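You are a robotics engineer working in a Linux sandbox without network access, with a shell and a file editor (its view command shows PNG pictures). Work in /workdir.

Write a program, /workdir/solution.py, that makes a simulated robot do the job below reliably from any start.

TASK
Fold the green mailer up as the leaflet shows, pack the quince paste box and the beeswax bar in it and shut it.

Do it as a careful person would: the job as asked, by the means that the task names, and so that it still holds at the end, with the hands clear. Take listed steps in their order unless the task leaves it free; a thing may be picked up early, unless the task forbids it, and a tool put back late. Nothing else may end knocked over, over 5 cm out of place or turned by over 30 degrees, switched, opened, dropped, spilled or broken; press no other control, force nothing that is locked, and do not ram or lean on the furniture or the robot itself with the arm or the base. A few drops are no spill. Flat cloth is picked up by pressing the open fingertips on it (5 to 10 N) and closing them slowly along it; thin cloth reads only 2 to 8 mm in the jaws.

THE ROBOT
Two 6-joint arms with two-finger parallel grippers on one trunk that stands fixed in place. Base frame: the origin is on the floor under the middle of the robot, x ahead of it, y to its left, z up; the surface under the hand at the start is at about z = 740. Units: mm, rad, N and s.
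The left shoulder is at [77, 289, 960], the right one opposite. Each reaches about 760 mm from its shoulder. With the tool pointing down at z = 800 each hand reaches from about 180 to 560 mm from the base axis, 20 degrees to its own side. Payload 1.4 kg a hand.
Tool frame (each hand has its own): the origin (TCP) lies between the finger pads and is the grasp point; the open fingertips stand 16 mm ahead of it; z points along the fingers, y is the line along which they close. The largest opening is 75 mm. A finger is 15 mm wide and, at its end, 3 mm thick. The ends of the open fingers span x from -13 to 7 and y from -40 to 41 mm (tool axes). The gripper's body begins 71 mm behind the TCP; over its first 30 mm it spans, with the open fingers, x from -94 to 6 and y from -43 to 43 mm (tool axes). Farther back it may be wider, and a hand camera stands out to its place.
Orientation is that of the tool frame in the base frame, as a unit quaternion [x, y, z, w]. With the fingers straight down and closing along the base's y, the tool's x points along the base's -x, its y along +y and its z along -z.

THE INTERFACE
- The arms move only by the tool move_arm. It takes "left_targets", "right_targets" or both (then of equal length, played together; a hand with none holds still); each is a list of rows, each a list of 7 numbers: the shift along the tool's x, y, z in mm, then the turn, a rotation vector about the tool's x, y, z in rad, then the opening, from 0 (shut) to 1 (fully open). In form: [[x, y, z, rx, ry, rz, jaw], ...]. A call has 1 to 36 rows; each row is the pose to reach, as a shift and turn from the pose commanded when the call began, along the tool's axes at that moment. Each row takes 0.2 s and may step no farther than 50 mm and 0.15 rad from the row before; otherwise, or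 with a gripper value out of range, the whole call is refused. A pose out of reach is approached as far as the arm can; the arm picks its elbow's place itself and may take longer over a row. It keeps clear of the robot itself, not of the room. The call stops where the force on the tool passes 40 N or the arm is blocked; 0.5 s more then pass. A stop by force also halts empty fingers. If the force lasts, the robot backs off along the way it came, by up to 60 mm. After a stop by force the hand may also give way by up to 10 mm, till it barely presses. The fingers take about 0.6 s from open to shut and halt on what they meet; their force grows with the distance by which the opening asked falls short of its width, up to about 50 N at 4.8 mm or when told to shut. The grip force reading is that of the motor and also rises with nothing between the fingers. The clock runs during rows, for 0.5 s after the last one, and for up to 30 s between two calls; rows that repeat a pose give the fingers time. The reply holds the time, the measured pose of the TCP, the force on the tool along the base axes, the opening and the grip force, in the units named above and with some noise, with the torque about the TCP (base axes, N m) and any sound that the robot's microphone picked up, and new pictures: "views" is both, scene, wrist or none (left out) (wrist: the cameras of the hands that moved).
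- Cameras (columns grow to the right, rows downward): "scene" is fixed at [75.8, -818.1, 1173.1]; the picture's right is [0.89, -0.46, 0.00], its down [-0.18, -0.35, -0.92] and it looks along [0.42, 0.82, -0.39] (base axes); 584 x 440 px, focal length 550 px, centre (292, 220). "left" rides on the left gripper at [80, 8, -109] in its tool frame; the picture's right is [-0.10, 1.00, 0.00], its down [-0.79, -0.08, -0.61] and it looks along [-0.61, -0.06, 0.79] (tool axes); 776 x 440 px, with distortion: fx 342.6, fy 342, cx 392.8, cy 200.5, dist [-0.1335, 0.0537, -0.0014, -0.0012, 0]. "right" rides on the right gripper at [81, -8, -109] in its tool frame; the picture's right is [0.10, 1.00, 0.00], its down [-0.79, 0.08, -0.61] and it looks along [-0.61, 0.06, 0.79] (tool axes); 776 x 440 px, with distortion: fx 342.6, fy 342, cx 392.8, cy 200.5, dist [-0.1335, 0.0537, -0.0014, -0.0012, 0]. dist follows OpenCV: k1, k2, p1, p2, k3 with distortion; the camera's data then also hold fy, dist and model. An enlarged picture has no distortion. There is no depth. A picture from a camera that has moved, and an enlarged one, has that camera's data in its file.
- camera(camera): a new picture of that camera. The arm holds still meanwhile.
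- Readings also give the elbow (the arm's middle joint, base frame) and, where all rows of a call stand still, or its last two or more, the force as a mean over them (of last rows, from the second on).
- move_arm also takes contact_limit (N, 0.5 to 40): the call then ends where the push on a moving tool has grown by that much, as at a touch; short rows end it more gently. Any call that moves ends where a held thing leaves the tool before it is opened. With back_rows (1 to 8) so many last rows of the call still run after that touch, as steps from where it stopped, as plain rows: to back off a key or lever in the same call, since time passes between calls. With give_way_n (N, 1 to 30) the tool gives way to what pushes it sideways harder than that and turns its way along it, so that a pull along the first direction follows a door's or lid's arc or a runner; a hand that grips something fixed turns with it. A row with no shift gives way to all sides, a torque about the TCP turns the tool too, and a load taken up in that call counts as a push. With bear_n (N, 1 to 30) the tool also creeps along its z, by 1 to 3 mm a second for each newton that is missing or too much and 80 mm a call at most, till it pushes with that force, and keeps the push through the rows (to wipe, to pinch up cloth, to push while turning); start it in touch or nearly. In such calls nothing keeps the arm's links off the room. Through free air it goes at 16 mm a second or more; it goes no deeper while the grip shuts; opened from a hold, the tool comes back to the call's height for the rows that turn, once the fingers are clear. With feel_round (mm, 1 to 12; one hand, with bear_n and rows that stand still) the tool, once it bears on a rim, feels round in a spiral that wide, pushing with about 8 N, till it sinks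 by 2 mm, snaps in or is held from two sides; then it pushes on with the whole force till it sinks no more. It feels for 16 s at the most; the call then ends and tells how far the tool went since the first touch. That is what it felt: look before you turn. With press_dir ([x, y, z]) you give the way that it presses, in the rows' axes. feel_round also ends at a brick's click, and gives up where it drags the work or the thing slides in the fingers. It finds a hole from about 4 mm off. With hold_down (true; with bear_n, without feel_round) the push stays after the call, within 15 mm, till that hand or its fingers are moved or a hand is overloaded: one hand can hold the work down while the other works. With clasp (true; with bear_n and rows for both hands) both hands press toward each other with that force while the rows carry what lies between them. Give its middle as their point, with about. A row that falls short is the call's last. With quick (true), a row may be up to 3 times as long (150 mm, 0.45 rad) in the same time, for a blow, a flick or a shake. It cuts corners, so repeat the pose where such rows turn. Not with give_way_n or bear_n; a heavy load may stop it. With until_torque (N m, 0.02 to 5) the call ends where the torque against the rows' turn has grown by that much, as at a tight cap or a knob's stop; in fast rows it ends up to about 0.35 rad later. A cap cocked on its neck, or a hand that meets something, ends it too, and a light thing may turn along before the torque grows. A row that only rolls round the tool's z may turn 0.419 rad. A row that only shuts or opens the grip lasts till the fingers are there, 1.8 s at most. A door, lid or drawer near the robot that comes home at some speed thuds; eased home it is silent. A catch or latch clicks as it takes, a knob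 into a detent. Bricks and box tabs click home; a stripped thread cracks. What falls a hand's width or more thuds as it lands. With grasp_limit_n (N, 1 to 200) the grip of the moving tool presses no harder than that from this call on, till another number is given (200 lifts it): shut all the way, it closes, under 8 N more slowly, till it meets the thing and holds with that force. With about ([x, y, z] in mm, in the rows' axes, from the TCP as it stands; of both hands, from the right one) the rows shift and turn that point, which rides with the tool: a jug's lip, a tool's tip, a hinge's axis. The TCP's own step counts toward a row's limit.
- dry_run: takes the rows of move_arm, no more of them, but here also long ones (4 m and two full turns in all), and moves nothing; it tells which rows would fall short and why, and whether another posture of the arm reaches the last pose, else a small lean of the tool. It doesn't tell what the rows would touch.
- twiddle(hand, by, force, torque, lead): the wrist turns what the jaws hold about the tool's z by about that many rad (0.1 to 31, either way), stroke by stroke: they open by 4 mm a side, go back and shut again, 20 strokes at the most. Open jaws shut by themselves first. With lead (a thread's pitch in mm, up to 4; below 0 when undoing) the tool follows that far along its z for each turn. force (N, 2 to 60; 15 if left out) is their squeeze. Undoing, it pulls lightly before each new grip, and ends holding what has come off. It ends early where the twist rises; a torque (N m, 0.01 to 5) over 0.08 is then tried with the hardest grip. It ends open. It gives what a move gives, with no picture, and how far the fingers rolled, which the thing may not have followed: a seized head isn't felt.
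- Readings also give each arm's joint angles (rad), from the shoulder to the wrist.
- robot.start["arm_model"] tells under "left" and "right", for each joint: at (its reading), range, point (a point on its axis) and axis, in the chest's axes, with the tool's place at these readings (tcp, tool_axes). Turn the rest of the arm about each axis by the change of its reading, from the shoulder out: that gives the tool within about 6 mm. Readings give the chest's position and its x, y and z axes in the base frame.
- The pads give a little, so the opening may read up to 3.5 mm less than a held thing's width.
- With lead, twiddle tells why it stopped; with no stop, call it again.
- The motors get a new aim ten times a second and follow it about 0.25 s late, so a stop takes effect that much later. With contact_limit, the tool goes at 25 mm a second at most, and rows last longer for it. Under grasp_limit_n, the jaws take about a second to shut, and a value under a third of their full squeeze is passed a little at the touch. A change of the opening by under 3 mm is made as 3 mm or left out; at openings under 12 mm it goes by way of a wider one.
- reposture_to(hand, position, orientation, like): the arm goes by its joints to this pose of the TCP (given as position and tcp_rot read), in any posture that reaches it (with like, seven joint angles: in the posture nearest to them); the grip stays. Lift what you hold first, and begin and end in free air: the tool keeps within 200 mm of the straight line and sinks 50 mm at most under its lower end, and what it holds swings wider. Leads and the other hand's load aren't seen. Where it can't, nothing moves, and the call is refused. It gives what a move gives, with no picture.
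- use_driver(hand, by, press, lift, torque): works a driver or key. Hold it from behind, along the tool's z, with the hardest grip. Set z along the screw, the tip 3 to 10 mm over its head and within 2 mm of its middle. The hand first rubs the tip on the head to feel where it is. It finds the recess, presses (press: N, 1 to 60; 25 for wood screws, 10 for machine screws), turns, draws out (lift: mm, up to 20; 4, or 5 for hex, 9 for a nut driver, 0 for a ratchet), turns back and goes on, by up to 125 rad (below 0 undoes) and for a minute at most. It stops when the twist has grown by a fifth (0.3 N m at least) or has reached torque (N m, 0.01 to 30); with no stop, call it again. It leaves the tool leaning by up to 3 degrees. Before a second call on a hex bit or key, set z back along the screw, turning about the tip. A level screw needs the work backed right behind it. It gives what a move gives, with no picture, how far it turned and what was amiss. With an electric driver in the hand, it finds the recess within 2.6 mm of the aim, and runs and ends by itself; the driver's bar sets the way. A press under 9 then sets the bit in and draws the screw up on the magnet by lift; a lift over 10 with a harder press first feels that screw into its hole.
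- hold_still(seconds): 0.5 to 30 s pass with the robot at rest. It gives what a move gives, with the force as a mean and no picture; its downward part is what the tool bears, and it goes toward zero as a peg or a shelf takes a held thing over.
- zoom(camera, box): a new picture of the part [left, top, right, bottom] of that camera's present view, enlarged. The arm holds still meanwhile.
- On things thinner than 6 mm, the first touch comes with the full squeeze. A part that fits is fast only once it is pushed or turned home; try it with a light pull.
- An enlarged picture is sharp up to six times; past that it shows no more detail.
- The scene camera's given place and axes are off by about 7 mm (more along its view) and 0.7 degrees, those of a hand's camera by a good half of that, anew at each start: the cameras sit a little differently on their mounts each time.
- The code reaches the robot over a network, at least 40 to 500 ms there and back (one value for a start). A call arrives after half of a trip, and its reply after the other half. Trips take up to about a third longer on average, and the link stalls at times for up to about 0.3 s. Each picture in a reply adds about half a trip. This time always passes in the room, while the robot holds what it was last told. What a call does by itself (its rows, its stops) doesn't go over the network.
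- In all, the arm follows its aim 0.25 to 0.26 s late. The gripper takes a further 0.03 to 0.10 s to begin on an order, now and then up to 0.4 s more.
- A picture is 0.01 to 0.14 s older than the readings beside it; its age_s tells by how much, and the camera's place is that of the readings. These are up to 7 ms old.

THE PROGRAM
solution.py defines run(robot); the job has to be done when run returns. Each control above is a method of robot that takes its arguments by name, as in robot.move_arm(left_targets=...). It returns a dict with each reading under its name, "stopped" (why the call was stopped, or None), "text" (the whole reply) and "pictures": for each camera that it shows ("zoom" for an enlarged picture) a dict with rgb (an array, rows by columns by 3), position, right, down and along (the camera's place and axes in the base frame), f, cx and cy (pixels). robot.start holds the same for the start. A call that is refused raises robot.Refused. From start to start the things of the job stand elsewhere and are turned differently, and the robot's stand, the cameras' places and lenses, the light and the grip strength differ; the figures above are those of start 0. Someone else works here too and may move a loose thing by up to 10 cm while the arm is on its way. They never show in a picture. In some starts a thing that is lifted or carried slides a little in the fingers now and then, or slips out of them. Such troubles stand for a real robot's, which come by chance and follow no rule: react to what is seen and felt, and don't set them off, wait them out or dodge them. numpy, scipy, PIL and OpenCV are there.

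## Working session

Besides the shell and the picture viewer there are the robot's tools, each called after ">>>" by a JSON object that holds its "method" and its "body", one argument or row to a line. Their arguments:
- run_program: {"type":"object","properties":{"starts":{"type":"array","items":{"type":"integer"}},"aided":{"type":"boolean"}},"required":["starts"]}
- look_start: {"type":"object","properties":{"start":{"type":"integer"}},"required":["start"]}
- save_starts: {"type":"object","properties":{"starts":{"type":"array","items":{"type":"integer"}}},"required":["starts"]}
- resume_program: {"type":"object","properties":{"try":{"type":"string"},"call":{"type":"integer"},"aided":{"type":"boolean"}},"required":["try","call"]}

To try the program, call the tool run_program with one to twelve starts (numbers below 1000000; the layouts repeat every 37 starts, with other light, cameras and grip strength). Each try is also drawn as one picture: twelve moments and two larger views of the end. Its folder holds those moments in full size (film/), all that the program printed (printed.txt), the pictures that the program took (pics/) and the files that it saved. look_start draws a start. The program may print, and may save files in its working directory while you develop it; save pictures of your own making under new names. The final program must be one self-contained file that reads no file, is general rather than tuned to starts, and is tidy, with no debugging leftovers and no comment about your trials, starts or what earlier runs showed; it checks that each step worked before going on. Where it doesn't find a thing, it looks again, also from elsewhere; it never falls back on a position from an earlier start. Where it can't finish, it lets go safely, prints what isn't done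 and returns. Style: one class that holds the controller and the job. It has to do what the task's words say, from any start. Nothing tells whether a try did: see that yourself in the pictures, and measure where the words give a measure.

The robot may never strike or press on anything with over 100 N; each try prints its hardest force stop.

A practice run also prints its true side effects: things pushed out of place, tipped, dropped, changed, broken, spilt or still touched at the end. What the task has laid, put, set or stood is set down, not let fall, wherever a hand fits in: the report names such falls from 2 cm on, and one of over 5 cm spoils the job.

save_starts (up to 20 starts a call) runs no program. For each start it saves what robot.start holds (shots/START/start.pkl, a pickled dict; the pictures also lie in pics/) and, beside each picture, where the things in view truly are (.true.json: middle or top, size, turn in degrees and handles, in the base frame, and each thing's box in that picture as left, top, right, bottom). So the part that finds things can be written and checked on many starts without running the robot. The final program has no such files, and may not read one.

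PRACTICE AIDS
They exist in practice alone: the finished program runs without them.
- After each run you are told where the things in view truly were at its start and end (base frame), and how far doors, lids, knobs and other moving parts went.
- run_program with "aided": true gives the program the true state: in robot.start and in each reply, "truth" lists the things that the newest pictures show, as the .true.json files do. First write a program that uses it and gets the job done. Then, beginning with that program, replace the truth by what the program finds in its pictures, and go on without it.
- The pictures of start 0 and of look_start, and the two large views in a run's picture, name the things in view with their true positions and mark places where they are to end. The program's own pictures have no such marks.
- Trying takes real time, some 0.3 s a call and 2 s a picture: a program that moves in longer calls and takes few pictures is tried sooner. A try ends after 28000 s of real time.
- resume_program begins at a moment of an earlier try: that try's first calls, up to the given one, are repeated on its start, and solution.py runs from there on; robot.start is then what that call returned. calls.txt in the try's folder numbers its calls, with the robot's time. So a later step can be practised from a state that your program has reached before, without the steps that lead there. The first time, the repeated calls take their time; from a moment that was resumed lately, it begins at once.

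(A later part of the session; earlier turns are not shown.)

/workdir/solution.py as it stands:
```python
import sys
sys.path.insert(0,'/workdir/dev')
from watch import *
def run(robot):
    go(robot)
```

```bash
cd /workdir; sed -n 760,1090p job.py
```

```text
    def take(self, name, point, yaw, tilts):
        """Grip a good across its width and lift it a little; gives the hand, and the good's middle and heading before."""
        for attempt in range(8):
            hand = HANDS[int(point[1] < 0)]
            ease, grip, tool, ahead = self.easiest_grip(hand, point, yaw, tilts)
            seen = None
            if ease < -0.12:
                self.draw_in(hand, point, name)
            else:
                self.travel({hand: tip_at(grip + Z * 50, tool, OPEN)}, 110)
                seen = spot_good([self.view(hand)], name)
            if not seen:
                point, yaw = self.find_good(name)
                continue
            shift, turn = seen[1] - point, wrap(2 * (seen[2] - yaw)) / 2
            misfit, point, yaw = seen
            if misfit > 10 + 2 * attempt or np.linalg.norm(shift) > 25 or abs(turn) > 15:
                continue
            self.trace(hand, [(grip + shift + Z * z, spin(Z, turn) @ tool, OPEN) for z in (32, 0)])
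            self.move({hand: [(None, None, 0)]}, grasp_limit_n=20)
            self.shift(hand, Z * 16)
            if self.holds(hand, name):
                return hand, point, spin(Z, turn) @ ahead
            self.move({hand: [(self.aim[hand][0] - Z * 12,)] + [(None, None, OPEN)] * 3}, grasp_limit_n=200)
            self.withdraw(hand, 60)
        raise RuntimeError(f"the {name} cannot be gripped")

    def set_down(self, hand, name):
        """Lower a good till it stands, open the fingers and lift them; tells whether the good was still in them."""
        held = self.holds(hand, name)
        if held:
            self.stay([hand], 5, bear_n=3)
        self.move({hand: [(self.pose(hand)[0], None, GOODS[name][1] + 14)]}, grasp_limit_n=200)
        self.move({hand: [(self.aim[hand][0] + Z * 25,), (self.aim[hand][0] + Z * 70 - X * 15,)]})
        self.sync(hand)
        return held

    def park(self, name, views):
        """Put a good out of the mailer's way, pointing away from the robot."""
        for attempt in range(4):
            hand, point, ahead = self.take(name, *self.find_good(name, views), (0, 10, 20, 30, 40, -10))
            taken = any(place[1] * SIDE[hand] > 0 for place, _ in self.parked.values())
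            goal = np.array([self.home[0] + 70 - 110 * taken, 460 * SIDE[hand], TABLE])
            turn = spin(Z, -np.degrees(np.arctan2(ahead[1], ahead[0])))
            position, tool = self.aim[hand]
            position = goal + turn @ (position - point)
            self.move({hand: [(position + Z * 2, turn @ tool), (position - Z * 10,)]}, step=30)
            if self.set_down(hand, name):
                self.parked[name] = goal, 0.0
                return
            views = ()
        raise RuntimeError(f"the {name} keeps slipping")

    # ------------------------------------------------------------ placing the mailer

    def drag_way(self):
        """Places (middle, rotation) on the flat mailer's way home, which keep it from sweeping farther out."""
        def farthest(middle, yaw):
            return middle[0] + ((OUTLINE - (0, 55)) @ spin(Z, yaw)[0, :2]).max()

        start, goal = self.spot(0, 55), np.r_[self.home[:2], TABLE] + spin(Z, self.home[2]) @ (0, 55, 0)
        turn = wrap(self.home[2] - self.place[2])
        limit = max(farthest(start, self.place[2]), farthest(goal, self.home[2])) + 5
        part = min(1.25, 55 / max(abs(turn), 1))
        way = []
        for t in np.linspace(0, part, 1 + int(max(abs(turn) * part / 5, np.linalg.norm(goal - start) * part / 15, 2))):
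            middle, yaw = start + (goal - start) * t, self.place[2] + turn * t
            way.append((middle - X * max(0, farthest(middle, yaw) - limit - 60 * max(0, t - 1)), spin(Z, yaw)))
        return way

    def drag(self):
        """Slide the flat mailer homeward with both hands pressing on it, far apart and within their reach."""
        def inside(points):
            return np.array([cv2.pointPolygonTest(OUTLINE.astype("f"), (u, v), True) for u, v, _ in points])

        way = self.drag_way()
        grid = np.array([(u, v, CARD) for u in range(-210, 211, 15) for v in range(-100, 281, 15)
                         if not (70 < abs(u) < 112 and abs(v) < 60 or abs(u) > 80 and 45 < abs(v) < 77)], float)
        tracks = np.array([middle + (grid - (0, 55, 0)) @ rotation.T for middle, rotation in way])
        slid = grid + 0.3 * (tracks[-1] - tracks[0]) @ way[len(way) // 2][1]
        tracks = tracks[:, (inside(grid) > 20) & (inside(slid) > 12)]
        too_near = np.maximum(0, np.clip(way[0][0][0] - 50, 325, 365) - tracks[..., 0].min(0))
        cost = [np.maximum(0, np.hypot(tracks[..., 0] - 60, tracks[..., 1] - 300 * SIDE[hand]).max(0) - 500) + 2 * too_near
                for hand in HANDS]
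        gap = (tracks[:, :, None, 1] - tracks[:, None, :, 1]).min(0)
        total = cost[0][:, None] + cost[1] + np.maximum(0, 170 - gap) - 0.1 * np.minimum(gap, 260)
        paths = {hand: tracks[:, i] + Z * 4 for hand, i in zip(HANDS, np.unravel_index(total.argmin(), total.shape))}
        tool = tilted(X, 10)
        self.travel({hand: tip_at(path[0] + Z * 30, tool) for hand, path in paths.items()}, 70)
        self.move({hand: [tip_at(path[0], tool)] for hand, path in paths.items()})
        self.stay(HANDS, 5, bear_n=8)
        for hand, path in paths.items():
            path[:, 2] = self.tip(hand, aimed=True)[2]
            paths[hand] = [*path[1:], path[-1] + unit(path[-1] - path[-2]) * (32, 20, 0)]
        self.move({hand: [tip_at(point, tool) for point in path] for hand, path in paths.items()}, bear_n=8)
        self.unload(*HANDS)

    def lay_out(self):
        """Bring the flat mailer home, with its lid to one side."""
        for attempt in range(8):
            self.spread_out(318 + 25 * (attempt % 2), np.clip(self.spot(0, 60)[1], -60, 60), 135, 195, 0, -11)
            views = [self.view(hand) for hand in HANDS]
            self.put(search_blank(views))
            if self.recognise(views):
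                if self.at_home():
                    return
                self.drag()
        raise RuntimeError("the flat mailer cannot be slid into reach")

    def prepare(self):
        views, sure = self.calibrate()
        self.home = np.array([np.clip(self.spot(0, 60)[0], 365, 420), 0, 180 * (abs(self.place[2]) > 90)])
        for name in GOODS:
            self.park(name, views)
        self.lay_out()
        if not sure:
            self.calibrate()

    def lid_hand_first(self):
        """The hand on the lid's side of the mailer, and the other one."""
        return HANDS if self.V[1] > 0 else HANDS[::-1]

    def pinch_front(self, hand, height=120.0):
        """Take the front wall between the fingers, from the side if the tuck flap hangs over it; tells whether it is there."""
        def grip(z, tilt):
            return self.spot(-SIDE[hand] * (23 + (z - 41) * tan(tilt)), -61, z), tilted(self.U * SIDE[hand], tilt), 50

        before, tilt = self.centre, 55 if self.angles["tuck"] > 30 else 10
        self.travel({hand: tip_at(*grip(90, max(tilt, 30)))}, height)
        self.look(HANDS[::SIDE[hand]])
        if np.linalg.norm(self.centre - before) < 20:
            self.trace(hand, [grip(z, tilt) for z in (72, 41)])
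            self.move({hand: [(None, None, 0)]})
        return 1 < self.opening(hand) < 6

    def swing_home(self):
        """Carry the mailer home by its front wall, just clear of the table."""
        hand, other = self.lid_hand_first()
        over_lid = 280 if abs(self.V[1]) > 0.4 else 120
        self.rest(other, height=over_lid - 20)
        if self.pinch_front(hand, over_lid):
            by, turn = np.r_[self.home[:2], TABLE] - self.centre, wrap(self.home[2] - self.place[2])
            held, tool = self.tip(hand) - self.centre, self.pose(hand)[1]
            self.trace(hand, [(self.centre + by * t * t - X * 15 * sin(180 * t) + spin(Z, turn * t) @ held + Z * 3 * (t < 1),
                               spin(Z, turn * t) @ tool, 0) for t in (0.05, 0.3, 0.55, 0.8, 0.98, 1)], step=25)
            self.put(self.home)
        self.release(hand, 50, 60)

    def bring_home(self):
        for attempt in range(5):
            if self.at_home():
                return
            self.swing_home()
            self.survey()
        raise RuntimeError("the mailer cannot be turned to face the robot")

    def face_robot(self):
        self.home = np.array([np.clip(self.centre[0] + 15, 410, 425), 0, -90])
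        self.bring_home()

    def side_pose(self, s):
        """A pose from which a hand sees its side of the mailer."""
        return tip_at(self.spot(205 * s, -50, 100), leaning(-s * self.U, 32, 0))

    def side_look(self, s, *doubted):
        hand = HANDS[s > 0]
        self.move({hand: [self.side_pose(s)] * 3})
        self.sync(hand)
        return self.look([hand], *doubted)

    def steady(self, s, force):
        """Have the hand of the other side press down on the base; gives the free hand and that holder."""
        worker, holder = HANDS[::-s]
        for attempt in range(3):
            tool = leaning(s * self.U, 8, 19)
            self.travel({holder: tip_at(self.spot(-52 * s, -18, 90), tool), worker: self.side_pose(s)}, 110)
            if self.look([worker, holder]) and self.at_home(1.8):
                self.land(holder, self.spot(-52 * s, -14, CARD), leaning(s * self.U, 8, 19), height=40)
                self.lean_on(holder, force)
                return worker, holder
            self.survey()
            self.bring_home()
        raise RuntimeError("the mailer does not stay in reach")

    # ------------------------------------------------------------ front and back walls

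    def pry(self, hand, edge, toward, preload, path, height=60.0):
        """Push a fingertip against the edge of a flat flap and lift the flap by friction, along (ahead, up) points."""
        self.land(hand, edge - toward * 11, leaning(toward, 10, 0), 60, toward, height=height)
        start = self.tip(hand, toward, aimed=True)
        push = [tip_at(start + toward * (11 + preload) * t, leaning(toward, 10 + preload / 3.6 * t, 0), 60, toward)
                for t in np.linspace(0.1, 1, 10) ** 1.5]
        self.move({hand: push}, step=7, bear_n=3)
        start = self.aim[hand][0]
        self.move({hand: [(start + toward * ahead + Z * (up + 5),) for ahead, up in path]}, step=5)
        self.move({hand: [(self.pose(hand)[0] - toward * (25 + path[-1][0]),)]}, step=20)
        self.sync(hand)

    def scoop(self, hand, by):
        """Slide a fingertip along the table, under an edge that stands a little off it, and raise it."""
        self.shift(hand, by, step=3, bear_n=2)
        self.shift(hand, Z * 11)

    def push_front(self, u, hand, holder):
        """Get under the front wall and push it far over, as card springs back."""
        self.land(hand, self.spot(u, -137), leaning(self.V, 32, 0), 38, self.V, height=30)
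        floor = self.local(self.tip(hand, self.V))[2]
        self.scoop(hand, self.V * 42)
        path = []
        for a, jaw in zip((14, 30, 48, 68, 90, 110, 126, 138, 146, 149), [38] * 9 + [0]):
            r, lean = np.interp(a, (14, 42, 72), (60, 56, 47)), np.interp(a, (14, 42, 90, 146), (36, 45, 30, 40))
            point = self.spot(u, -59 - r * cos(a) - 2 * sin(a), floor + r * sin(a) - 4 * min(0, cos(a)))
            path.append((point, leaning(self.V, lean, a / 20), jaw))
        self.trace(hand, path, holder, self.V, step=12)

    def fold_front(self):
        """Fold the front wall over, and leave one hand on it."""
        holder, hand = self.lid_hand_first()
        u, ears = -28 * np.sign(self.U[0]), [("front ear", s) for s in (1, -1)]
        for attempt in range(5):
            self.travel({holder: tip_at(self.spot(u, 27, 70), leaning(-self.V, 20, 12)),
                         hand: tip_at(self.spot(u, -150, 80), leaning(self.V, 10, 0), 60, self.V)}, 90)
            if not (self.look([hand, holder], "front") and self.at_home(1.8)):
                self.lay_out()
                continue
            self.land(holder, self.spot(u, 27, CARD), leaning(-self.V, 20, 12), height=40)
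            self.lean_on(holder, 28)
            if self.angles["front"] < 10:
                self.pry(hand, self.spot(u, -124), self.V, 66 + 3 * attempt, [(0, 0), (0, 24), (3, 30)])
                self.angles["front"] = 6
                self.look([hand], "front")
            self.push_front(u, hand, holder)
            self.withdraw(holder, 70)
            self.angles.update(dict.fromkeys(ears, -35), front=149)
            if self.look([holder], "front", *ears) and self.angles["front"] > 130:
                self.shift(hand, -Z * np.clip(0.8 * (150 - self.angles["front"]), 0, 10))
                return
            self.withdraw(hand, 100)
            self.angles = {}
        raise RuntimeError("the front wall does not come up")

    def get_under_back(self, u, hand, holder):
        """Lift the lid by its far edge, slide down its outside and get under the back wall; tells whether it lifted."""
        self.pry(hand, self.spot(u, 297), -self.V, 42, [(0, 0), (0, 45), (12, 90), (42, 133)], height=90)
        self.angles["lid"] = 10
        if not self.look([hand], "lid", "tuck") or self.height_of("tuck", u, 297) < 10:
            return False
        tool = leaning(-self.V, 48, 5)
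        self.move({hand: [tip_at(self.spot(u, v, z), tool) for v, z in ((335, 90), (325, 14))]})
        self.sync(hand)
        self.trace(hand, [(self.spot(u, v, z), tool, 0) for v, z in (
            (318, 9), (275, 9), (262, 60), (215, 118), (172, 128), (152, 70), (141, 25), (136, 7))], holder)
        self.stay([hand], 3, bear_n=2.5)
        self.scoop(hand, -self.V * 27)
        return True

    def fold_back(self):
        """Fold the back wall over while the other hand holds the front wall down, then let both spring up."""
        hand, holder = self.lid_hand_first()
        u, most = self.local(self.tip(holder))[0], 154
        for attempt in range(5):
            if self.angles.get("back", 0) < 30 and not self.get_under_back(u, hand, holder):
                continue
            arc = [(self.spot(u, 59 + 52 * cos(a) + 4.5 * sin(a), 1.5 + 52 * sin(a) - 3 * cos(a)),
                    leaning(-self.V, np.interp(a, (60, 146), (48, 38)), 5), 0)
                   for a in (20, 40, 62, 85, 105, 122, 135, 146, most, most)]
            self.trace(hand, arc, holder)
            self.wait(14)
            away = [tip_at(self.spot(u, v, z), arc[0][1]) for v, z in ((130, 45), (200, 70), (200, 70))]
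            self.move({hand: [tip_at(*point) for point in arc[6:1:-1]] + away}, step=17)
            self.sync(hand)
            self.angles.update({("back ear", s): -20 for s in (1, -1)}, back=88, lid=-4, tuck=0)
            if self.look([hand, holder], "back") and self.angles["back"] > 84 - attempt:
                break
            most += 3 * (self.angles["back"] > 70)
        else:
            raise RuntimeError("the back wall does not stay up")
        self.withdraw(holder, 110)
        self.angles.update({("front ear", s): -22 for s in (1, -1)}, front=90)
        if self.look([holder, hand], "front") and self.angles["front"] < 70:
            raise RuntimeError("the front wall does not stay up")

    # ------------------------------------------------------------ ears

    def fold_ear(self, s, end, hand, holder):
        """Sweep an ear of the back (end 1) or front (end -1) wall round, nearly flat against that wall."""
        inward, path = -s * self.U, []
        for a in (-58, -20, 20, 60, 95, 125, 145, 152 + 4 * end):
            if end < 0:
                swing = np.interp(a, (-20, 70, 150), (-55, 0, 5))
                tool = leaning(inward, np.interp(a, (0, 90), (25, 33)), np.interp(a, (20, 90, 150), (0, 12, 5)))
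            else:
                swing = np.interp(a, (-20, 60, 135), (0, -40, -68))
                tool = leaning(inward, np.interp(a, (30, 100), (50, 44)), 0)
            r = np.interp(a, (-55, 0), (48, 36))
            path.append((self.spot(s * (95 + r * cos(a)), end * (61 - r * sin(a)), 22), spin(Z, s * swing) @ tool, 0))
        around = [tip_at(self.spot(190 * s, v, z), path[0][1]) for v, z in ((0, 55), (108 * end, 40))]
        self.move({hand: around + [tip_at(*path[0])]})
        self.trace(hand, path[1:], holder, limit=22)
        self.wait(2)
        out = tip_at(self.spot(175 * s, 10 * end, 45), path[2][1])
        self.move({hand: [tip_at(*point) for point in path[-3:2:-1]] + [out]}, step=25)
        self.angles[EARS[end], s] = 88

    def fold_ears(self):
        for s in (1, -1):
            hand, holder = self.steady(s, 24)
            for attempt in range(3):
                for end, ear in EARS.items():
                    if self.angles[ear, s] < 55:
                        self.fold_ear(s, end, hand, holder)
                self.side_look(s, *((ear, s) for ear in EARS.values()))
                if all(self.angles[ear, s] >= 55 for ear in EARS.values()):
                    break
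            else:
                raise RuntimeError("an ear does not stay in")
            if s > 0:
                self.withdraw(holder, 85)

    def stand_up(self, s, end, hand, holder):
        """Pinch an ear and swing its wall upright, till the ear stands on the base."""
        tool, grip = leaning(-s * self.U, 5, 20), self.spot(96 * s, 38 * end, 42)
        self.travel({hand: tip_at(grip + Z * 45, tool, 40)}, 90)
        self.trace(hand, [(grip + Z * z, tool, 40) for z in (35, 0)], holder)
        self.move({hand: [(None, None, 0)]}, grasp_limit_n=15)
        start = self.tip(hand, aimed=True)
        if self.opening(hand) > 1:
            self.move({hand: [tip_at(start - self.V * end * 20 * t, spin(self.U, 16 * end * t) @ tool)
                              for t in (0.2, 0.4, 0.6, 0.8, 1, 1, 1, 1)]}, bear_n=7)
        self.release(hand, 40, 55)
```

```bash
cd /workdir; sed -n 1090,1410p job.py
```

```text
        self.release(hand, 40, 55)

    def square_walls(self, s, hand, holder, least):
        """Stand up the walls that lean out to under this angle: their ears would be in the side wall's way."""
        for limit in (least, 85, 83):
            walls = [(end, wall) for end, wall in ((-1, "front"), (1, "back")) if self.angles[wall] < limit]
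            for end, wall in walls:
                self.stand_up(s, end, hand, holder)
                self.angles[wall] = 88
            if walls:
                self.side_look(s)

    # ------------------------------------------------------------ side walls

    def raise_side(self, s, hand, holder):
        """Lift a side flap and lay the fingers across its top; tells whether they rest on it."""
        inward = -s * self.U
        if self.height_of(("inner", s), 232 * s, 0) < 7:
            self.pry(hand, self.spot(232 * s, -14), inward, 40, [(0, 0), (2, 30), (12, 55), (26, 75)])
            self.angles["outer", s] = 8
            self.look([hand], ("outer", s), ("inner", s))
        self.land(hand, self.spot(246 * s, -14), leaning(inward, 45, 0), force=2.5, height=70)
        self.scoop(hand, inward * 36)
        path = [(self.spot(s * (98 + 105 * cos(a)), -14, 1 + 105 * sin(a)), leaning(inward, 45, a / 6), 0)
                for a in (15, 35, 55, 75)]
        path += [(self.spot(s * u, -12, z), leaning(inward, lean, 18), 0)
                 for u, z, lean in ((102, 100, 56), (90, 93, 66), (85, 84, 72), (85, 76, 72))]
        self.trace(hand, path, holder, limit=20)
        self.stay([hand], 4, bear_n=5)
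        return self.local(self.tip(hand))[2] > 67

    def leave_ridge(self, s, hand):
        self.stay([hand], 8, bear_n=3)
        away = tip_at(self.spot(180 * s, -10, 135), leaning(-s * self.U, 42, 12))
        self.move({hand: [(self.pose(hand)[0] + Z * 60,), away]})
        self.sync(hand)

    def crease_rim(self, s, hand, holder):
        """Press on the side wall's top while the other hand bends the inner wall down: the narrow rim takes the bend."""
        self.lean_on(hand, 22, -Z)
        self.follow(holder)
        path = [(self.spot(s * (92 - 48 * cos(a) - 2 * sin(a)), -8, 69 - 48 * sin(a) + 2 * cos(a)),
                 leaning(s * self.U, 30, 24), 0) for a in (-10, 20, 40, 55)]
        self.unload(holder, rise=85)
        self.move({holder: [tip_at(self.spot(u * s, -8, 112), path[0][1]) for u in (-10, 42)]})
        self.trace(holder, path, limit=15)
        self.wait(3)
        tool = leaning(s * self.U, 8, 19)
        self.move({holder: [tip_at(*path[2]), tip_at(self.spot(-10 * s, -12, 45), tool),
                            tip_at(self.spot(-54 * s, -14, 8), tool)]})
        self.stay([holder], 5, bear_n=4)
        self.lean_on(holder, 18)
        self.leave_ridge(s, hand)
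        self.angles.update({("outer", s): 52, ("rim", s): 55, ("inner", s): 25})
        self.side_look(s, ("outer", s), ("inner", s))

    def roll_side(self, s, hand, holder):
        """Gather the side wall between the open fingers, pinch it shut and press its tabs down into their slots."""
        inward = -s * self.U
        path = [(self.spot(s * u, -10, z), leaning(inward, lean, tilt), jaw) for u, z, lean, tilt, jaw in (
            (170, 80, 42, 12, 62), (133, 78, 42, 12, 62), (105, 85, 42, 12, 62), (76, 83, 42, 12, 62), (59, 76, 42, 12, 62),
            (53, 66, 42, 12, 62), (58, 47, 28, 15, 50), (67, 30, 14, 18, 38), (76, 22, 3, 18, 28))]
        self.move({hand: [tip_at(path[0][0] + Z * z, *path[0][1:], -inward) for z in (45, 0)]})
        self.trace(hand, path[1:], holder, -inward, limit=16, step=15)
        tool = leaning(inward, -7, 18)
        self.move({hand: [tip_at(self.spot(93 * s, -10, 20), tool, 22)]
                   + [tip_at(self.spot(97 * s, -10, z), tool) for z in (20, 21, 22, 22, 22)]})
        self.stay([hand], 6, grasp_limit_n=6)
        self.shift(hand, -Z * 6.5, step=3)
        self.move({hand: [(self.pose(hand)[0], None, jaw) for jaw in (13, 16, 20, 30, 40)]}, grasp_limit_n=200)
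        self.withdraw(hand, 70)
        self.move({hand: [tip_at(self.spot(u * s, -10, z), leaning(inward, 66, 18)) for u, z in ((100, 100), (85, 78))]})
        for force in (5, 12, 20):
            self.stay([hand], 5, bear_n=force, hold_down=True)
        self.leave_ridge(s, hand)

    def lock_side(self, s, hand, holder):
        """Roll the inner wall over till the tabs click and the side wall stays up."""
        clicks = self.clicks
        for attempt in range(5):
            self.roll_side(s, hand, holder)
            if self.clicks > clicks:
                self.angles.update({("outer", s): 90, ("rim", s): 93, ("inner", s): 86})
            self.side_look(s, ("outer", s))
            if self.clicks > clicks and self.angles["outer", s] > 75:
                self.angles["outer", s] = 90
                self.withdraw(holder, 85)
                return
        raise RuntimeError("the tabs of a side wall do not lock")

    def fold_side(self, s, hand, holder):
        for attempt in range(4):
            if self.raise_side(s, hand, holder):
                self.crease_rim(s, hand, holder)
                self.lock_side(s, hand, holder)
                return
            self.leave_ridge(s, hand)
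            self.side_look(s, ("outer", s), ("inner", s))
        raise RuntimeError("a side wall does not come up")

    def fold_sides(self):
        self.square_walls(-1, *HANDS, 90)
        self.fold_side(-1, *HANDS)
        self.fold_side(1, *self.steady(1, 26))
        self.angles.update(front=90, back=90)
        self.loose = ("lid",)

    # ------------------------------------------------------------ packing

    def contains(self, name, views):
        """Whether these views show a good's colour inside the mailer."""
        for view in views:
            for pixels in patches(view, name):
                u, v, _ = self.local(np.insert(cast(view, pixels, CARD + GOODS[name][2]), 2, 0, axis=1)).T
                if ((np.abs(u) < 88) & (np.abs(v) < 57)).sum() > 200:
                    return True
        return False

    def pack(self, name, u):
        """Set a good down in the mailer, at this distance from its middle."""
        point, yaw = self.parked[name]
        for attempt in range(4):
            hand, *_ = self.take(name, point, yaw, (27,))
            s, tool = -SIDE[hand], leaning(self.U, 0, 27)
            self.move({hand: [tip_at(self.spot(190 * s, -10, z), tool) for z in (22, 90)]}, step=30)
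            if self.holds(hand, name):
                self.recognise([self.view(h) for h in HANDS])
                tool = leaning(self.U, 0, 27)
                self.trace(hand, [(self.spot(u, -6, 92), tool, 0)], step=25)
            if self.holds(hand, name):
                seen = spot_good([self.view(hand)], name, self.local(self.tip(hand))[2] - 7)
                offset = (seen[1] - self.tip(hand)) @ self.V if seen and seen[0] < 12 else 6
                self.trace(hand, [(self.spot(u, 3 - offset, z), tool, 0) for z in (85, 55, 17)], step=25)
            self.set_down(hand, name)
            self.move({hand: [tip_at(self.spot(u, -35, 100), leaning(self.U, 0, 12), OPEN)] * 2})
            packed = self.contains(name, [self.view(hand)])
            self.rest(hand)
            if packed:
                return
            point, yaw = self.find_good(name)
        raise RuntimeError(f"the {name} does not get into the mailer")

    def pack_goods(self):
        self.survey()
        self.bring_home()
        for name, u in zip(GOODS, (-30, 30)):
            self.pack(name, u)

    # ------------------------------------------------------------ the lid

    def on_lid(self, lid, u, along, inside):
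        """A point by the lid's angle, its distance along the lid from the hinge, and its distance off the inner face."""
        return self.spot(u, 59 - along * sin(lid) - inside * cos(lid), 66.5 + along * cos(lid) - inside * sin(lid))

    def on_tuck(self, lid, tuck, u, reach):
        """A point on the tuck flap's outside."""
        return self.on_lid(lid, u, 114.5 + reach * cos(tuck) + 2.2 * sin(tuck), reach * sin(tuck) - 2.2 * cos(tuck))

    def wing_tool(self, s, lid):
        """A tool that comes in over a wing from the side, its pads parallel to the lid."""
        up = Z * cos(lid) - self.V * sin(lid)
        return frame(-s * self.U * cos(38) - up * sin(38), up)

    def bend_tuck(self):
        """Sweep the tuck flap round with the left hand, while the right one holds the lid."""
        self.anchor["right"] = self.tip("right")
        _, v, z = self.local(self.anchor["right"])
        lid, path = np.degrees(np.arctan2(59 - v, z - 66.5)), []
        for tuck in (-35, 0, 30, 55, 78, 95, 108, 108):
            tool = leaning(self.U, 22, np.interp(tuck, (48, 133), (12, 40)))
            path.append((self.on_tuck(lid, tuck, -15, 46) + tool[:, 0] * 7 * np.clip((tuck - 78) / 20, -1, 1), tool, 0))
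        self.travel({"left": tip_at(*path[0])}, 270)
        self.trace("left", path[1:], "right", limit=22)
        self.move({"left": [tip_at(*path[3])] + [tip_at(path[2][0] + Z * 30 - self.U * u, path[2][1]) for u in (0, 150)]})

    def crease_tuck(self):
        """Pinch the lid through its flat wing, tip it forward to have the tuck flap bent, and stand it up again."""
        def grip(lid, jaw=0.0, back=0.0):
            tool = self.wing_tool(1, lid)
            return self.on_lid(lid, 58, 78, 0) - tool[:, 2] * back, tool, jaw

        for attempt in range(4):
            self.angles["tuck"] = 0
            self.survey("lid", "tuck")
            self.bring_home()
            if self.angles["tuck"] > 38:
                return
            self.travel({"right": tip_at(*grip(self.angles["lid"], 60, 125))}, 200)
            self.trace("right", [grip(self.angles["lid"], 60, back) for back in (50, 0)])
            self.move({"right": [(None, None, 0)]})
            if self.opening("right") > 1:
                self.trace("right", [grip(10), grip(22)], limit=10)
                self.stay(["right"], 5, bear_n=6)
                self.angles["lid"] = 22
                self.side_look(-1)
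                self.bend_tuck()
                self.trace("right", [grip(8), grip(-8)], limit=10)
                self.angles["lid"] = 0
            self.release("right", 50, 125)
        raise RuntimeError("the tuck flap does not take a crease")

    def fold_wing(self, s, hand, holder, tipped):
        """Sweep a wing round and pinch it against the lid for a moment; tells whether both were between the fingers.

        The push tips the lid forward, so the finger's way is laid out for a lid that gives as far as `tipped`."""
        lid = self.angles["lid"]
        tool = self.wing_tool(s, lid)
        path = [(self.on_lid(lid + part * (tipped - lid), s * (87 + 38 * cos(a) + 2 * sin(a)),
                             np.interp(a, (70, 125), (47 - tipped / 4, 56)), 38 * sin(a) - 4 * cos(a)), tool, jaw)
                for a, part, jaw in ((-35, 0, 0), (5, 0.5, 12), (27, 1, 36), (48, 1, 50), (70, 0.75, 60),
                                     (95, 0.25, 64), (125, 0, 50), (145, 0, 38))]
        self.travel({hand: tip_at(self.on_lid(lid, 190 * s, 60, -36), tool)}, 160)
        self.trace(hand, path, holder, self.V, limit=20)
        self.follow(holder)
        self.move({hand: [tip_at(self.on_lid(lid, 56 * s, 56, 1.5), tool)] * 4})
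        self.wait(0.8)
        pinched = self.opening(hand) > 4.2
        self.move({hand: [(self.pose(hand)[0], None, 20)] * 3})
        self.sync(hand)
        self.trace(hand, [(self.on_lid(lid, u * s, 62, inside), tool, jaw)
                          for u, inside, jaw in ((62, 24, 34), (85, 36, 46), (150, 36, 46))], holder, self.V, limit=10)
        self.sync(hand)
        return pinched

    def fold_wings(self):
        for s in (-1, 1):
            hand, holder = HANDS[::-s]
            for tipped in (19, 30, 8, 38, 22):
                pinched = self.pinch_front(holder)
                if pinched:
                    self.lean_on(holder, 14, -Z)
                    self.side_look(s)
                    pinched = self.fold_wing(s, hand, holder, tipped)
                if pinched:
                    self.angles["wing", s] = 95
                self.release(holder, 50, 60)
                self.survey()
                self.bring_home()
                if pinched:
                    break
            else:
                raise RuntimeError("a wing of the lid does not fold")

    def astride(self, tilt):
        """A tool whose fingers stand before and behind the lid's front edge."""
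        return spin(self.U, tilt) @ tilted(self.U, 25)

    def tuck_in(self, farther):
        """With the right hand on a side wall, curl the tuck flap back, lead it down behind the front wall and press."""
        self.move({"right": [tip_at(self.spot(u, -5, z), leaning(-self.U, 66, 18)) for u, z in ((170, 105), (105, 90), (93, 76))]})
        self.stay(["right"], 4, bear_n=5)
        self.lean_on("right", 18, -Z)
        self.side_look(-1, "lid", "tuck")
        lid, tuck = self.angles["lid"], self.angles["tuck"]
        steps = [(lid, tuck - 22, 14 - lid / 5, 75)]
        steps += [step for step in ((8, 55, 10, 75), (26, 60, 5, 75), (40, 70, 3, 75)) if step[0] >= min(lid, 40)]
        steps += [(44, 88, 3, 68), (45, 102, 6, 60)] + [(45, 110 + farther, 9, 54)] * 2
        path = [(self.on_tuck(lid, tuck, 10, 40), self.astride(tilt), jaw) for lid, tuck, tilt, jaw in steps]
        self.travel({"left": tip_at(path[0][0] + Z * 15, *path[0][1:], self.V)}, self.height_of("tuck", 0, 297) + 40)
        self.trace("left", path[:-4], "right", self.V, limit=22)
        self.trace("left", path[-4:], "right", self.V, limit=32)
        for v, z, tilt, facing, limit in ((farther - 47, 95, 13, 1, 14), (farther - 50, 82, 15, 1, 16),
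                                          (-52, 72, 16, 1, 16), (-8, 87, 8, -1, 5), (-28, 89, 0, -1, 8)):
            self.trace("left", [(self.spot(10, v, z), self.astride(tilt), 54)], "right", facing * self.V, limit, 12)
        self.stay(["right"], 8, bear_n=3)
        position = self.pose("right")[0]
        self.move({"right": [(position + Z * 12,), (position + Z * 50 + self.U * 90,)]})
        self.sync("right")
        self.stay(["left"], 10, bear_n=8)

    def shut(self):
        """Shut the lid, hold it till its crease has set, and see that it stays."""
        for attempt in range(5):
            if self.angles["lid"] < 68:
                self.tuck_in(3 * attempt)
            else:
                self.land("left", self.spot(0, -32, self.height_of("lid", 0, 215) + 5), tilted(self.U, 15), height=130)
            self.stay(["left"], 10, bear_n=16)
            self.wait(12 + 4 * attempt)
            self.unload("left")
            self.wait(6)
            self.angles.update(lid=90, tuck=88)
            self.survey("lid", "tuck")
            if self.angles["lid"] > 82:
                return
        raise RuntimeError("the lid does not stay shut")

    # ------------------------------------------------------------ the job

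    def let_go(self):
        """Open the fingers of both hands a little and take the hands clear."""
        for hand in HANDS:
            self.sync(hand)
            self.move({hand: [(None, None, min(OPEN, self.opening(hand) + 15))] * 2}, grasp_limit_n=200)
            self.withdraw(hand, 90)
        self.rest(*HANDS, height=200)

    def steps(self):
        return [("clear a place for the mailer", self.prepare), ("fold the front wall", self.fold_front),
                ("fold the back wall", self.fold_back), ("turn the mailer", self.face_robot),
                ("fold the ears", self.fold_ears), ("fold the side walls", self.fold_sides),
                ("pack the goods", self.pack_goods), ("crease the tuck flap", self.crease_tuck),
                ("fold the wings", self.fold_wings), ("shut the lid", self.shut)]

    def work(self, steps):
        for number, (_, step) in enumerate(steps):
            try:
                step()
            except (RuntimeError, self.robot.Refused) as trouble:
                self.let_go()
                print(f"Stopped, as {trouble}. Not done: {', '.join(what for what, _ in steps[number:])}.")
                return
        self.rest(*HANDS)
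        print("The mailer is folded, packed and shut.")


def run(robot):
    packer = Packer(robot)
    packer.work(packer.steps())
```

```bash
cd /workdir; cp solution.py dev/sol_watch.py; cp job.py dev/job_069.py; cp job.py solution.py; cat dev/watch.py; cat dev/sh.sh dev/lg.sh
```

```text
import sys,os,time,pickle,traceback,numpy as np
sys.path.insert(0,'/workdir')
import job
from job import *
np.set_printoptions(precision=1,suppress=True,linewidth=170)
I=lambda x: np.round(x).astype(int).tolist()
N={'front wall':'front','back wall':'back','lid':'lid','tuck flap':'tuck'}
for w,sg in (('left',-1),('right',1)):
    for a,b in (('front ear','front ear'),('back ear','back ear'),('lid wing','wing'),('outer wall','outer'),('wall top','rim'),('inner wall','inner')): N[w+' '+a]=(b,sg)
def nm(n): return n if isinstance(n,str) else 'LR'[n[1]>0]+{'front ear':'fe','back ear':'be','wing':'w','outer':'o','rim':'r','inner':'i'}[n[0]]
KEEP='flaws mount aim jaw pressing anchor clicks place home centre axes U V angles loose parked gauge'.split()
class Watch(Packer):
    gauge=(0,np.zeros(3)); count=0; scene=None; rescue=False; last={}; quiet=False
    def __init__(s,robot,resume=None):
        sys.stdout=open('log.txt','w',buffering=1); s.truth={}; s.calls=0
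        class R:
            Refused=robot.Refused
            def __getattr__(_,k):
                f=getattr(robot,k)
                if not callable(f): return f
                def g(**kw):
                    s.calls+=1
                    try: r=f(**kw)
                    except robot.Refused as e: print('  !! REFUSED',str(e)[:200]); raise
                    s.absorb(r)
                    if k=='move_arm':
                        ex=[l[:150] for l in r['text'].split('\n') if l and not l.startswith(('left_','right_','time','chest','left joints allow','right joints allow','stops so far')) and 'changed by as much' not in l]
                        if ex: print('  !!',s.calls,r['time'],ex)
                    return r
                return g
        r=R(); st=robot.start; s.absorb(st)
        if resume:
            d=pickle.load(open(f'/workdir/runs/{resume[0]}/at{resume[1]}.pkl','rb')); s.calls=resume[1]
            r.start={**r.hold_still(seconds=0.5)}
        super().__init__(r)
        if resume: s.__dict__.update(d)
        s.scene=s.scene or st.get('pictures',{}).get('scene')
    def absorb(s,r):
        for t in r.get('truth',[]) or []: s.truth[t['name'].replace('green mailer ','')]=t
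    def mark(s,tag):
        print(f'==== {tag} call {s.calls} t {s.state["time"]} {time.strftime("%H:%M:%S")}')
        pickle.dump({**{k:getattr(s,k) for k in KEEP},'scene':s.scene and {k:v for k,v in s.scene.items() if k!='rgb'}},open(f'at{s.calls}.pkl','wb'))
    def mine(s,t): return np.r_[(spin(Z,s.gauge[0])@np.array(t['centre'])+s.gauge[1])[:2],t['yaw']+s.gauge[0]]
    def true_angles(s): return {N[k]:t['now'] for k,t in s.truth.items() if k in N}
    def fit_arms(s,shots):
        r=super().fit_arms(shots); print('calib',np.round(r,2).tolist(),s.mount,s.flaws,s.place)
        if s.truth:
            t=s.truth['green mailer']; d=wrap(s.place[2]-t['yaw']); s.gauge=(d,s.centre-spin(Z,d)@np.array(t['centre'])); print('gauge',s.gauge)
        return r
    def snap(s,h):
        v=super().snap(h); v['raw']={k:x for k,x in v.items() if k not in('green','excess','wood')}; return v
    def changes(s):
        a=s.true_angles(); d={nm(k):round(v) for k,v in a.items() if abs(v-s.last.get(k,0))>=1.5}; s.last={**s.last,**{k:v for k,v in a.items() if nm(k) in d}}
        return ' '.join(f'{k}={v}' for k,v in d.items())
    def recognise(s,views,*doubted):
        before=s.place,dict(s.angles); fits=[]; f0=job.fit_mailer
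        job.fit_mailer=lambda *a: fits.append(f0(*a)) or fits[-1]
        ok=super().recognise(views,*doubted); job.fit_mailer=f0; s.count+=1
        d=dict(views=[v['raw'] for v in views],flaws=s.flaws,mount=s.mount,before=before,doubted=doubted,after=(s.place,dict(s.angles)),tag=sys._getframe(2).f_code.co_name)
        line=f"  look{s.count:02d} {'+'.join(v['hand'][0] for v in views)} {[round(float(f[0]),2) for f in fits]} {I(s.place)}"
        if s.truth:
            T,A=s.mine(s.truth['green mailer']),s.true_angles(); d.update(truth=T,angles=A); e=s.place-T; e[2]=wrap(e[2])
            line+=f' err {I(e)} '+' '.join(f"{nm(k)}={s.angles.get(k,0):.0f}({A.get(k,0):.0f})" for k in fits[0][2])+' | '+s.changes()
            if np.linalg.norm(e[:2])>10 or abs(e[2])>4 or not ok: line+='  ** BAD'
        else: line+=' '+' '.join(f"{nm(k)}={s.angles.get(k,0):.0f}" for k in fits[0][2])
        print(line); pickle.dump(d,open('look%02d.pkl'%s.count,'wb'))
        return ok
    def zoom(s,tag='',size=520,P=None):
        if s.centre is None or not s.truth: return
        c=s.scene; P=s.spot(0,20,70) if P is None else P
        d=np.array(P)-c['position']; z=d@c['along']; u=c['cx']+c['f']*(d@c['right'])/z; v=c['cy']+c['f']*(d@c['down'])/z
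        w=min(c['f']*size/z/2,291); h=w*440/584; u=np.clip(u,w,584-w); v=np.clip(v,h,440-h)
        s.robot.zoom(camera='scene',box=[int(u-w),int(v-h),int(u+w),int(v+h)])
        t=s.truth['green mailer']; e=s.place-s.mine(t); e[2]=wrap(e[2])
        print(f"  #{s.calls} {tag} off {I(e)} tilt {t['tilt']}",s.changes())
    def show(s,tag,h,facing=None):
        if s.centre is None: return
        a=s.local(s.tip(h,facing,True)); m=s.local(s.tip(h,facing))
        print(' ',tag,h[0],I(m),'lag',I(a-m),'F',I(np.array(s.state[h+'_contact_force'])@s.axes),'open',s.opening(h))
    def trace(s,hand,path,holder=None,facing=None,*a,**k):
        for p in path:
            super().trace(hand,[p],holder,facing,*a,**k)
            drift=(s.tip(holder)-s.anchor[holder])*(1,1,0) if holder else 0
            m=s.local(s.tip(hand,facing)); F=lambda h:I(np.array(s.state[h+'_contact_force'])@s.axes)
            print('    at',I(m),'err',I(m-s.local(p[0]+drift)),'lag',I(s.local(s.tip(hand,facing,True))-m),'F',F(hand),*(('holder',I(s.local(s.tip(holder))),F(holder)) if holder else ()))
        if s.ZOOM_TRACE & {sys._getframe(1).f_code.co_name}: s.zoom('traced')
    ZOOM_TRACE={'push_front','fold_back','roll_side','fold_wing','tuck_in'}
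    def move(s,ways,*a,**k):
        r=super().move(ways,*a,**k); who=sys._getframe(1).f_code.co_name
        if who in('stay','shift'): who=sys._getframe(2).f_code.co_name
        for h,w in ways.items():
            if 'bear_n' in k and who not in('lean_on','<genexpr>') and who!='land' or len(w[-1])>2 and w[-1][2]==0 and 0.9<s.opening(h)<60 and who not in('travel','trace'): s.show(who,h)
        return r
    def lean_on(s,h,*a):
        super().lean_on(h,*a); s.show('lean',h)
    def take(s,name,*a):
        r=super().take(name,*a); print('  took',name,r[0],r[1],'truth',s.mine(s.truth[name]) if name in s.truth else '',s.opening(r[0])); return r
    def contains(s,name,views):
        r=super().contains(name,views); t=s.truth.get(name)
        print('  contains',r,*((s.local(np.r_[s.mine(t)[:2],t['centre'][2]]),t['tilt'],t['yaw']) if t else ())); return r
def _wrap(name,zoom):
    def f(s,*a,**k):
        s.mark(name+' '+' '.join(str(x) for x in a if isinstance(x,(int,str))))
        r=getattr(Packer,name)(s,*a,**k)
        if zoom: s.zoom(name)
        return r
    setattr(Watch,name,f)
for n in 'prepare park lay_out drag fold_front fold_back face_robot swing_home fold_ears steady fold_ear stand_up fold_sides fold_side crease_rim roll_side pack_goods pack fold_wings crease_tuck bend_tuck shut draw_in'.split(): _wrap(n,False)
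for n in 'raise_side fold_wing tuck_in'.split(): _wrap(n,True)
def go(robot,resume=None,first=None,last=None):
    j=Watch(robot,resume); steps=j.steps(); names=[getattr(f,'__name__') for _,f in Packer.steps(Packer.__new__(Packer))]
    j.work(steps[names.index(first) if first else 0:names.index(last)+1 if last else None]); j.zoom('end')
    return j
#!/bin/bash
# sh.sh run: very short log: marks on one line, and only unusual lines
awk '/^====/{m=$0; sub(/^==== /,"",m); sub(/ (left right|right left)/,"",m); sub(/ +call /,"@",m); sub(/ t [0-9.]+ [0-9:]+$/,"",m); printf "%s; ", m; next}
/!!|BAD|Stopped|folded,|calib|contains|took|#[0-9]+ (traced|end|tuck_in)/{ if ($0 ~ /click, click/) {printf "CLICK; "; next}; if ($0 ~ /calib/) $0=substr($0,1,20); printf "\n%s\n", substr($0,1,190)}' /workdir/runs/$1/log.txt | grep -v '^$' | sed -E 's/, approached as far as the arm can//; s/the force on the tool passed its limit at/FORCE/; s/\(the readings are from.*//; s/ tilt 0//; s/, /,/g'
#!/bin/bash
# lg.sh run [from-regex] [to-regex]: short log (A=1 keeps the trace lines)
f=/workdir/runs/$1/log.txt
awk -v a="${2:-.}" -v b="${3:-^NEVER}" '$0~a{f=1} f&&$0~b&&n>0{exit} f{print;n++}' $f | { [ -n "$A" ] && cat || grep -v '^    at'; } | sed -E 's/, approached as far as the arm can//; s/the force on the tool passed its limit at/FORCE/; s/\(the readings are from.*//; s/ tilt 0//; s/ t ([0-9]+)\.[0-9] [0-9:]+$/ t\1/; s/, /,/g' | cut -c1-${W:-170}
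```

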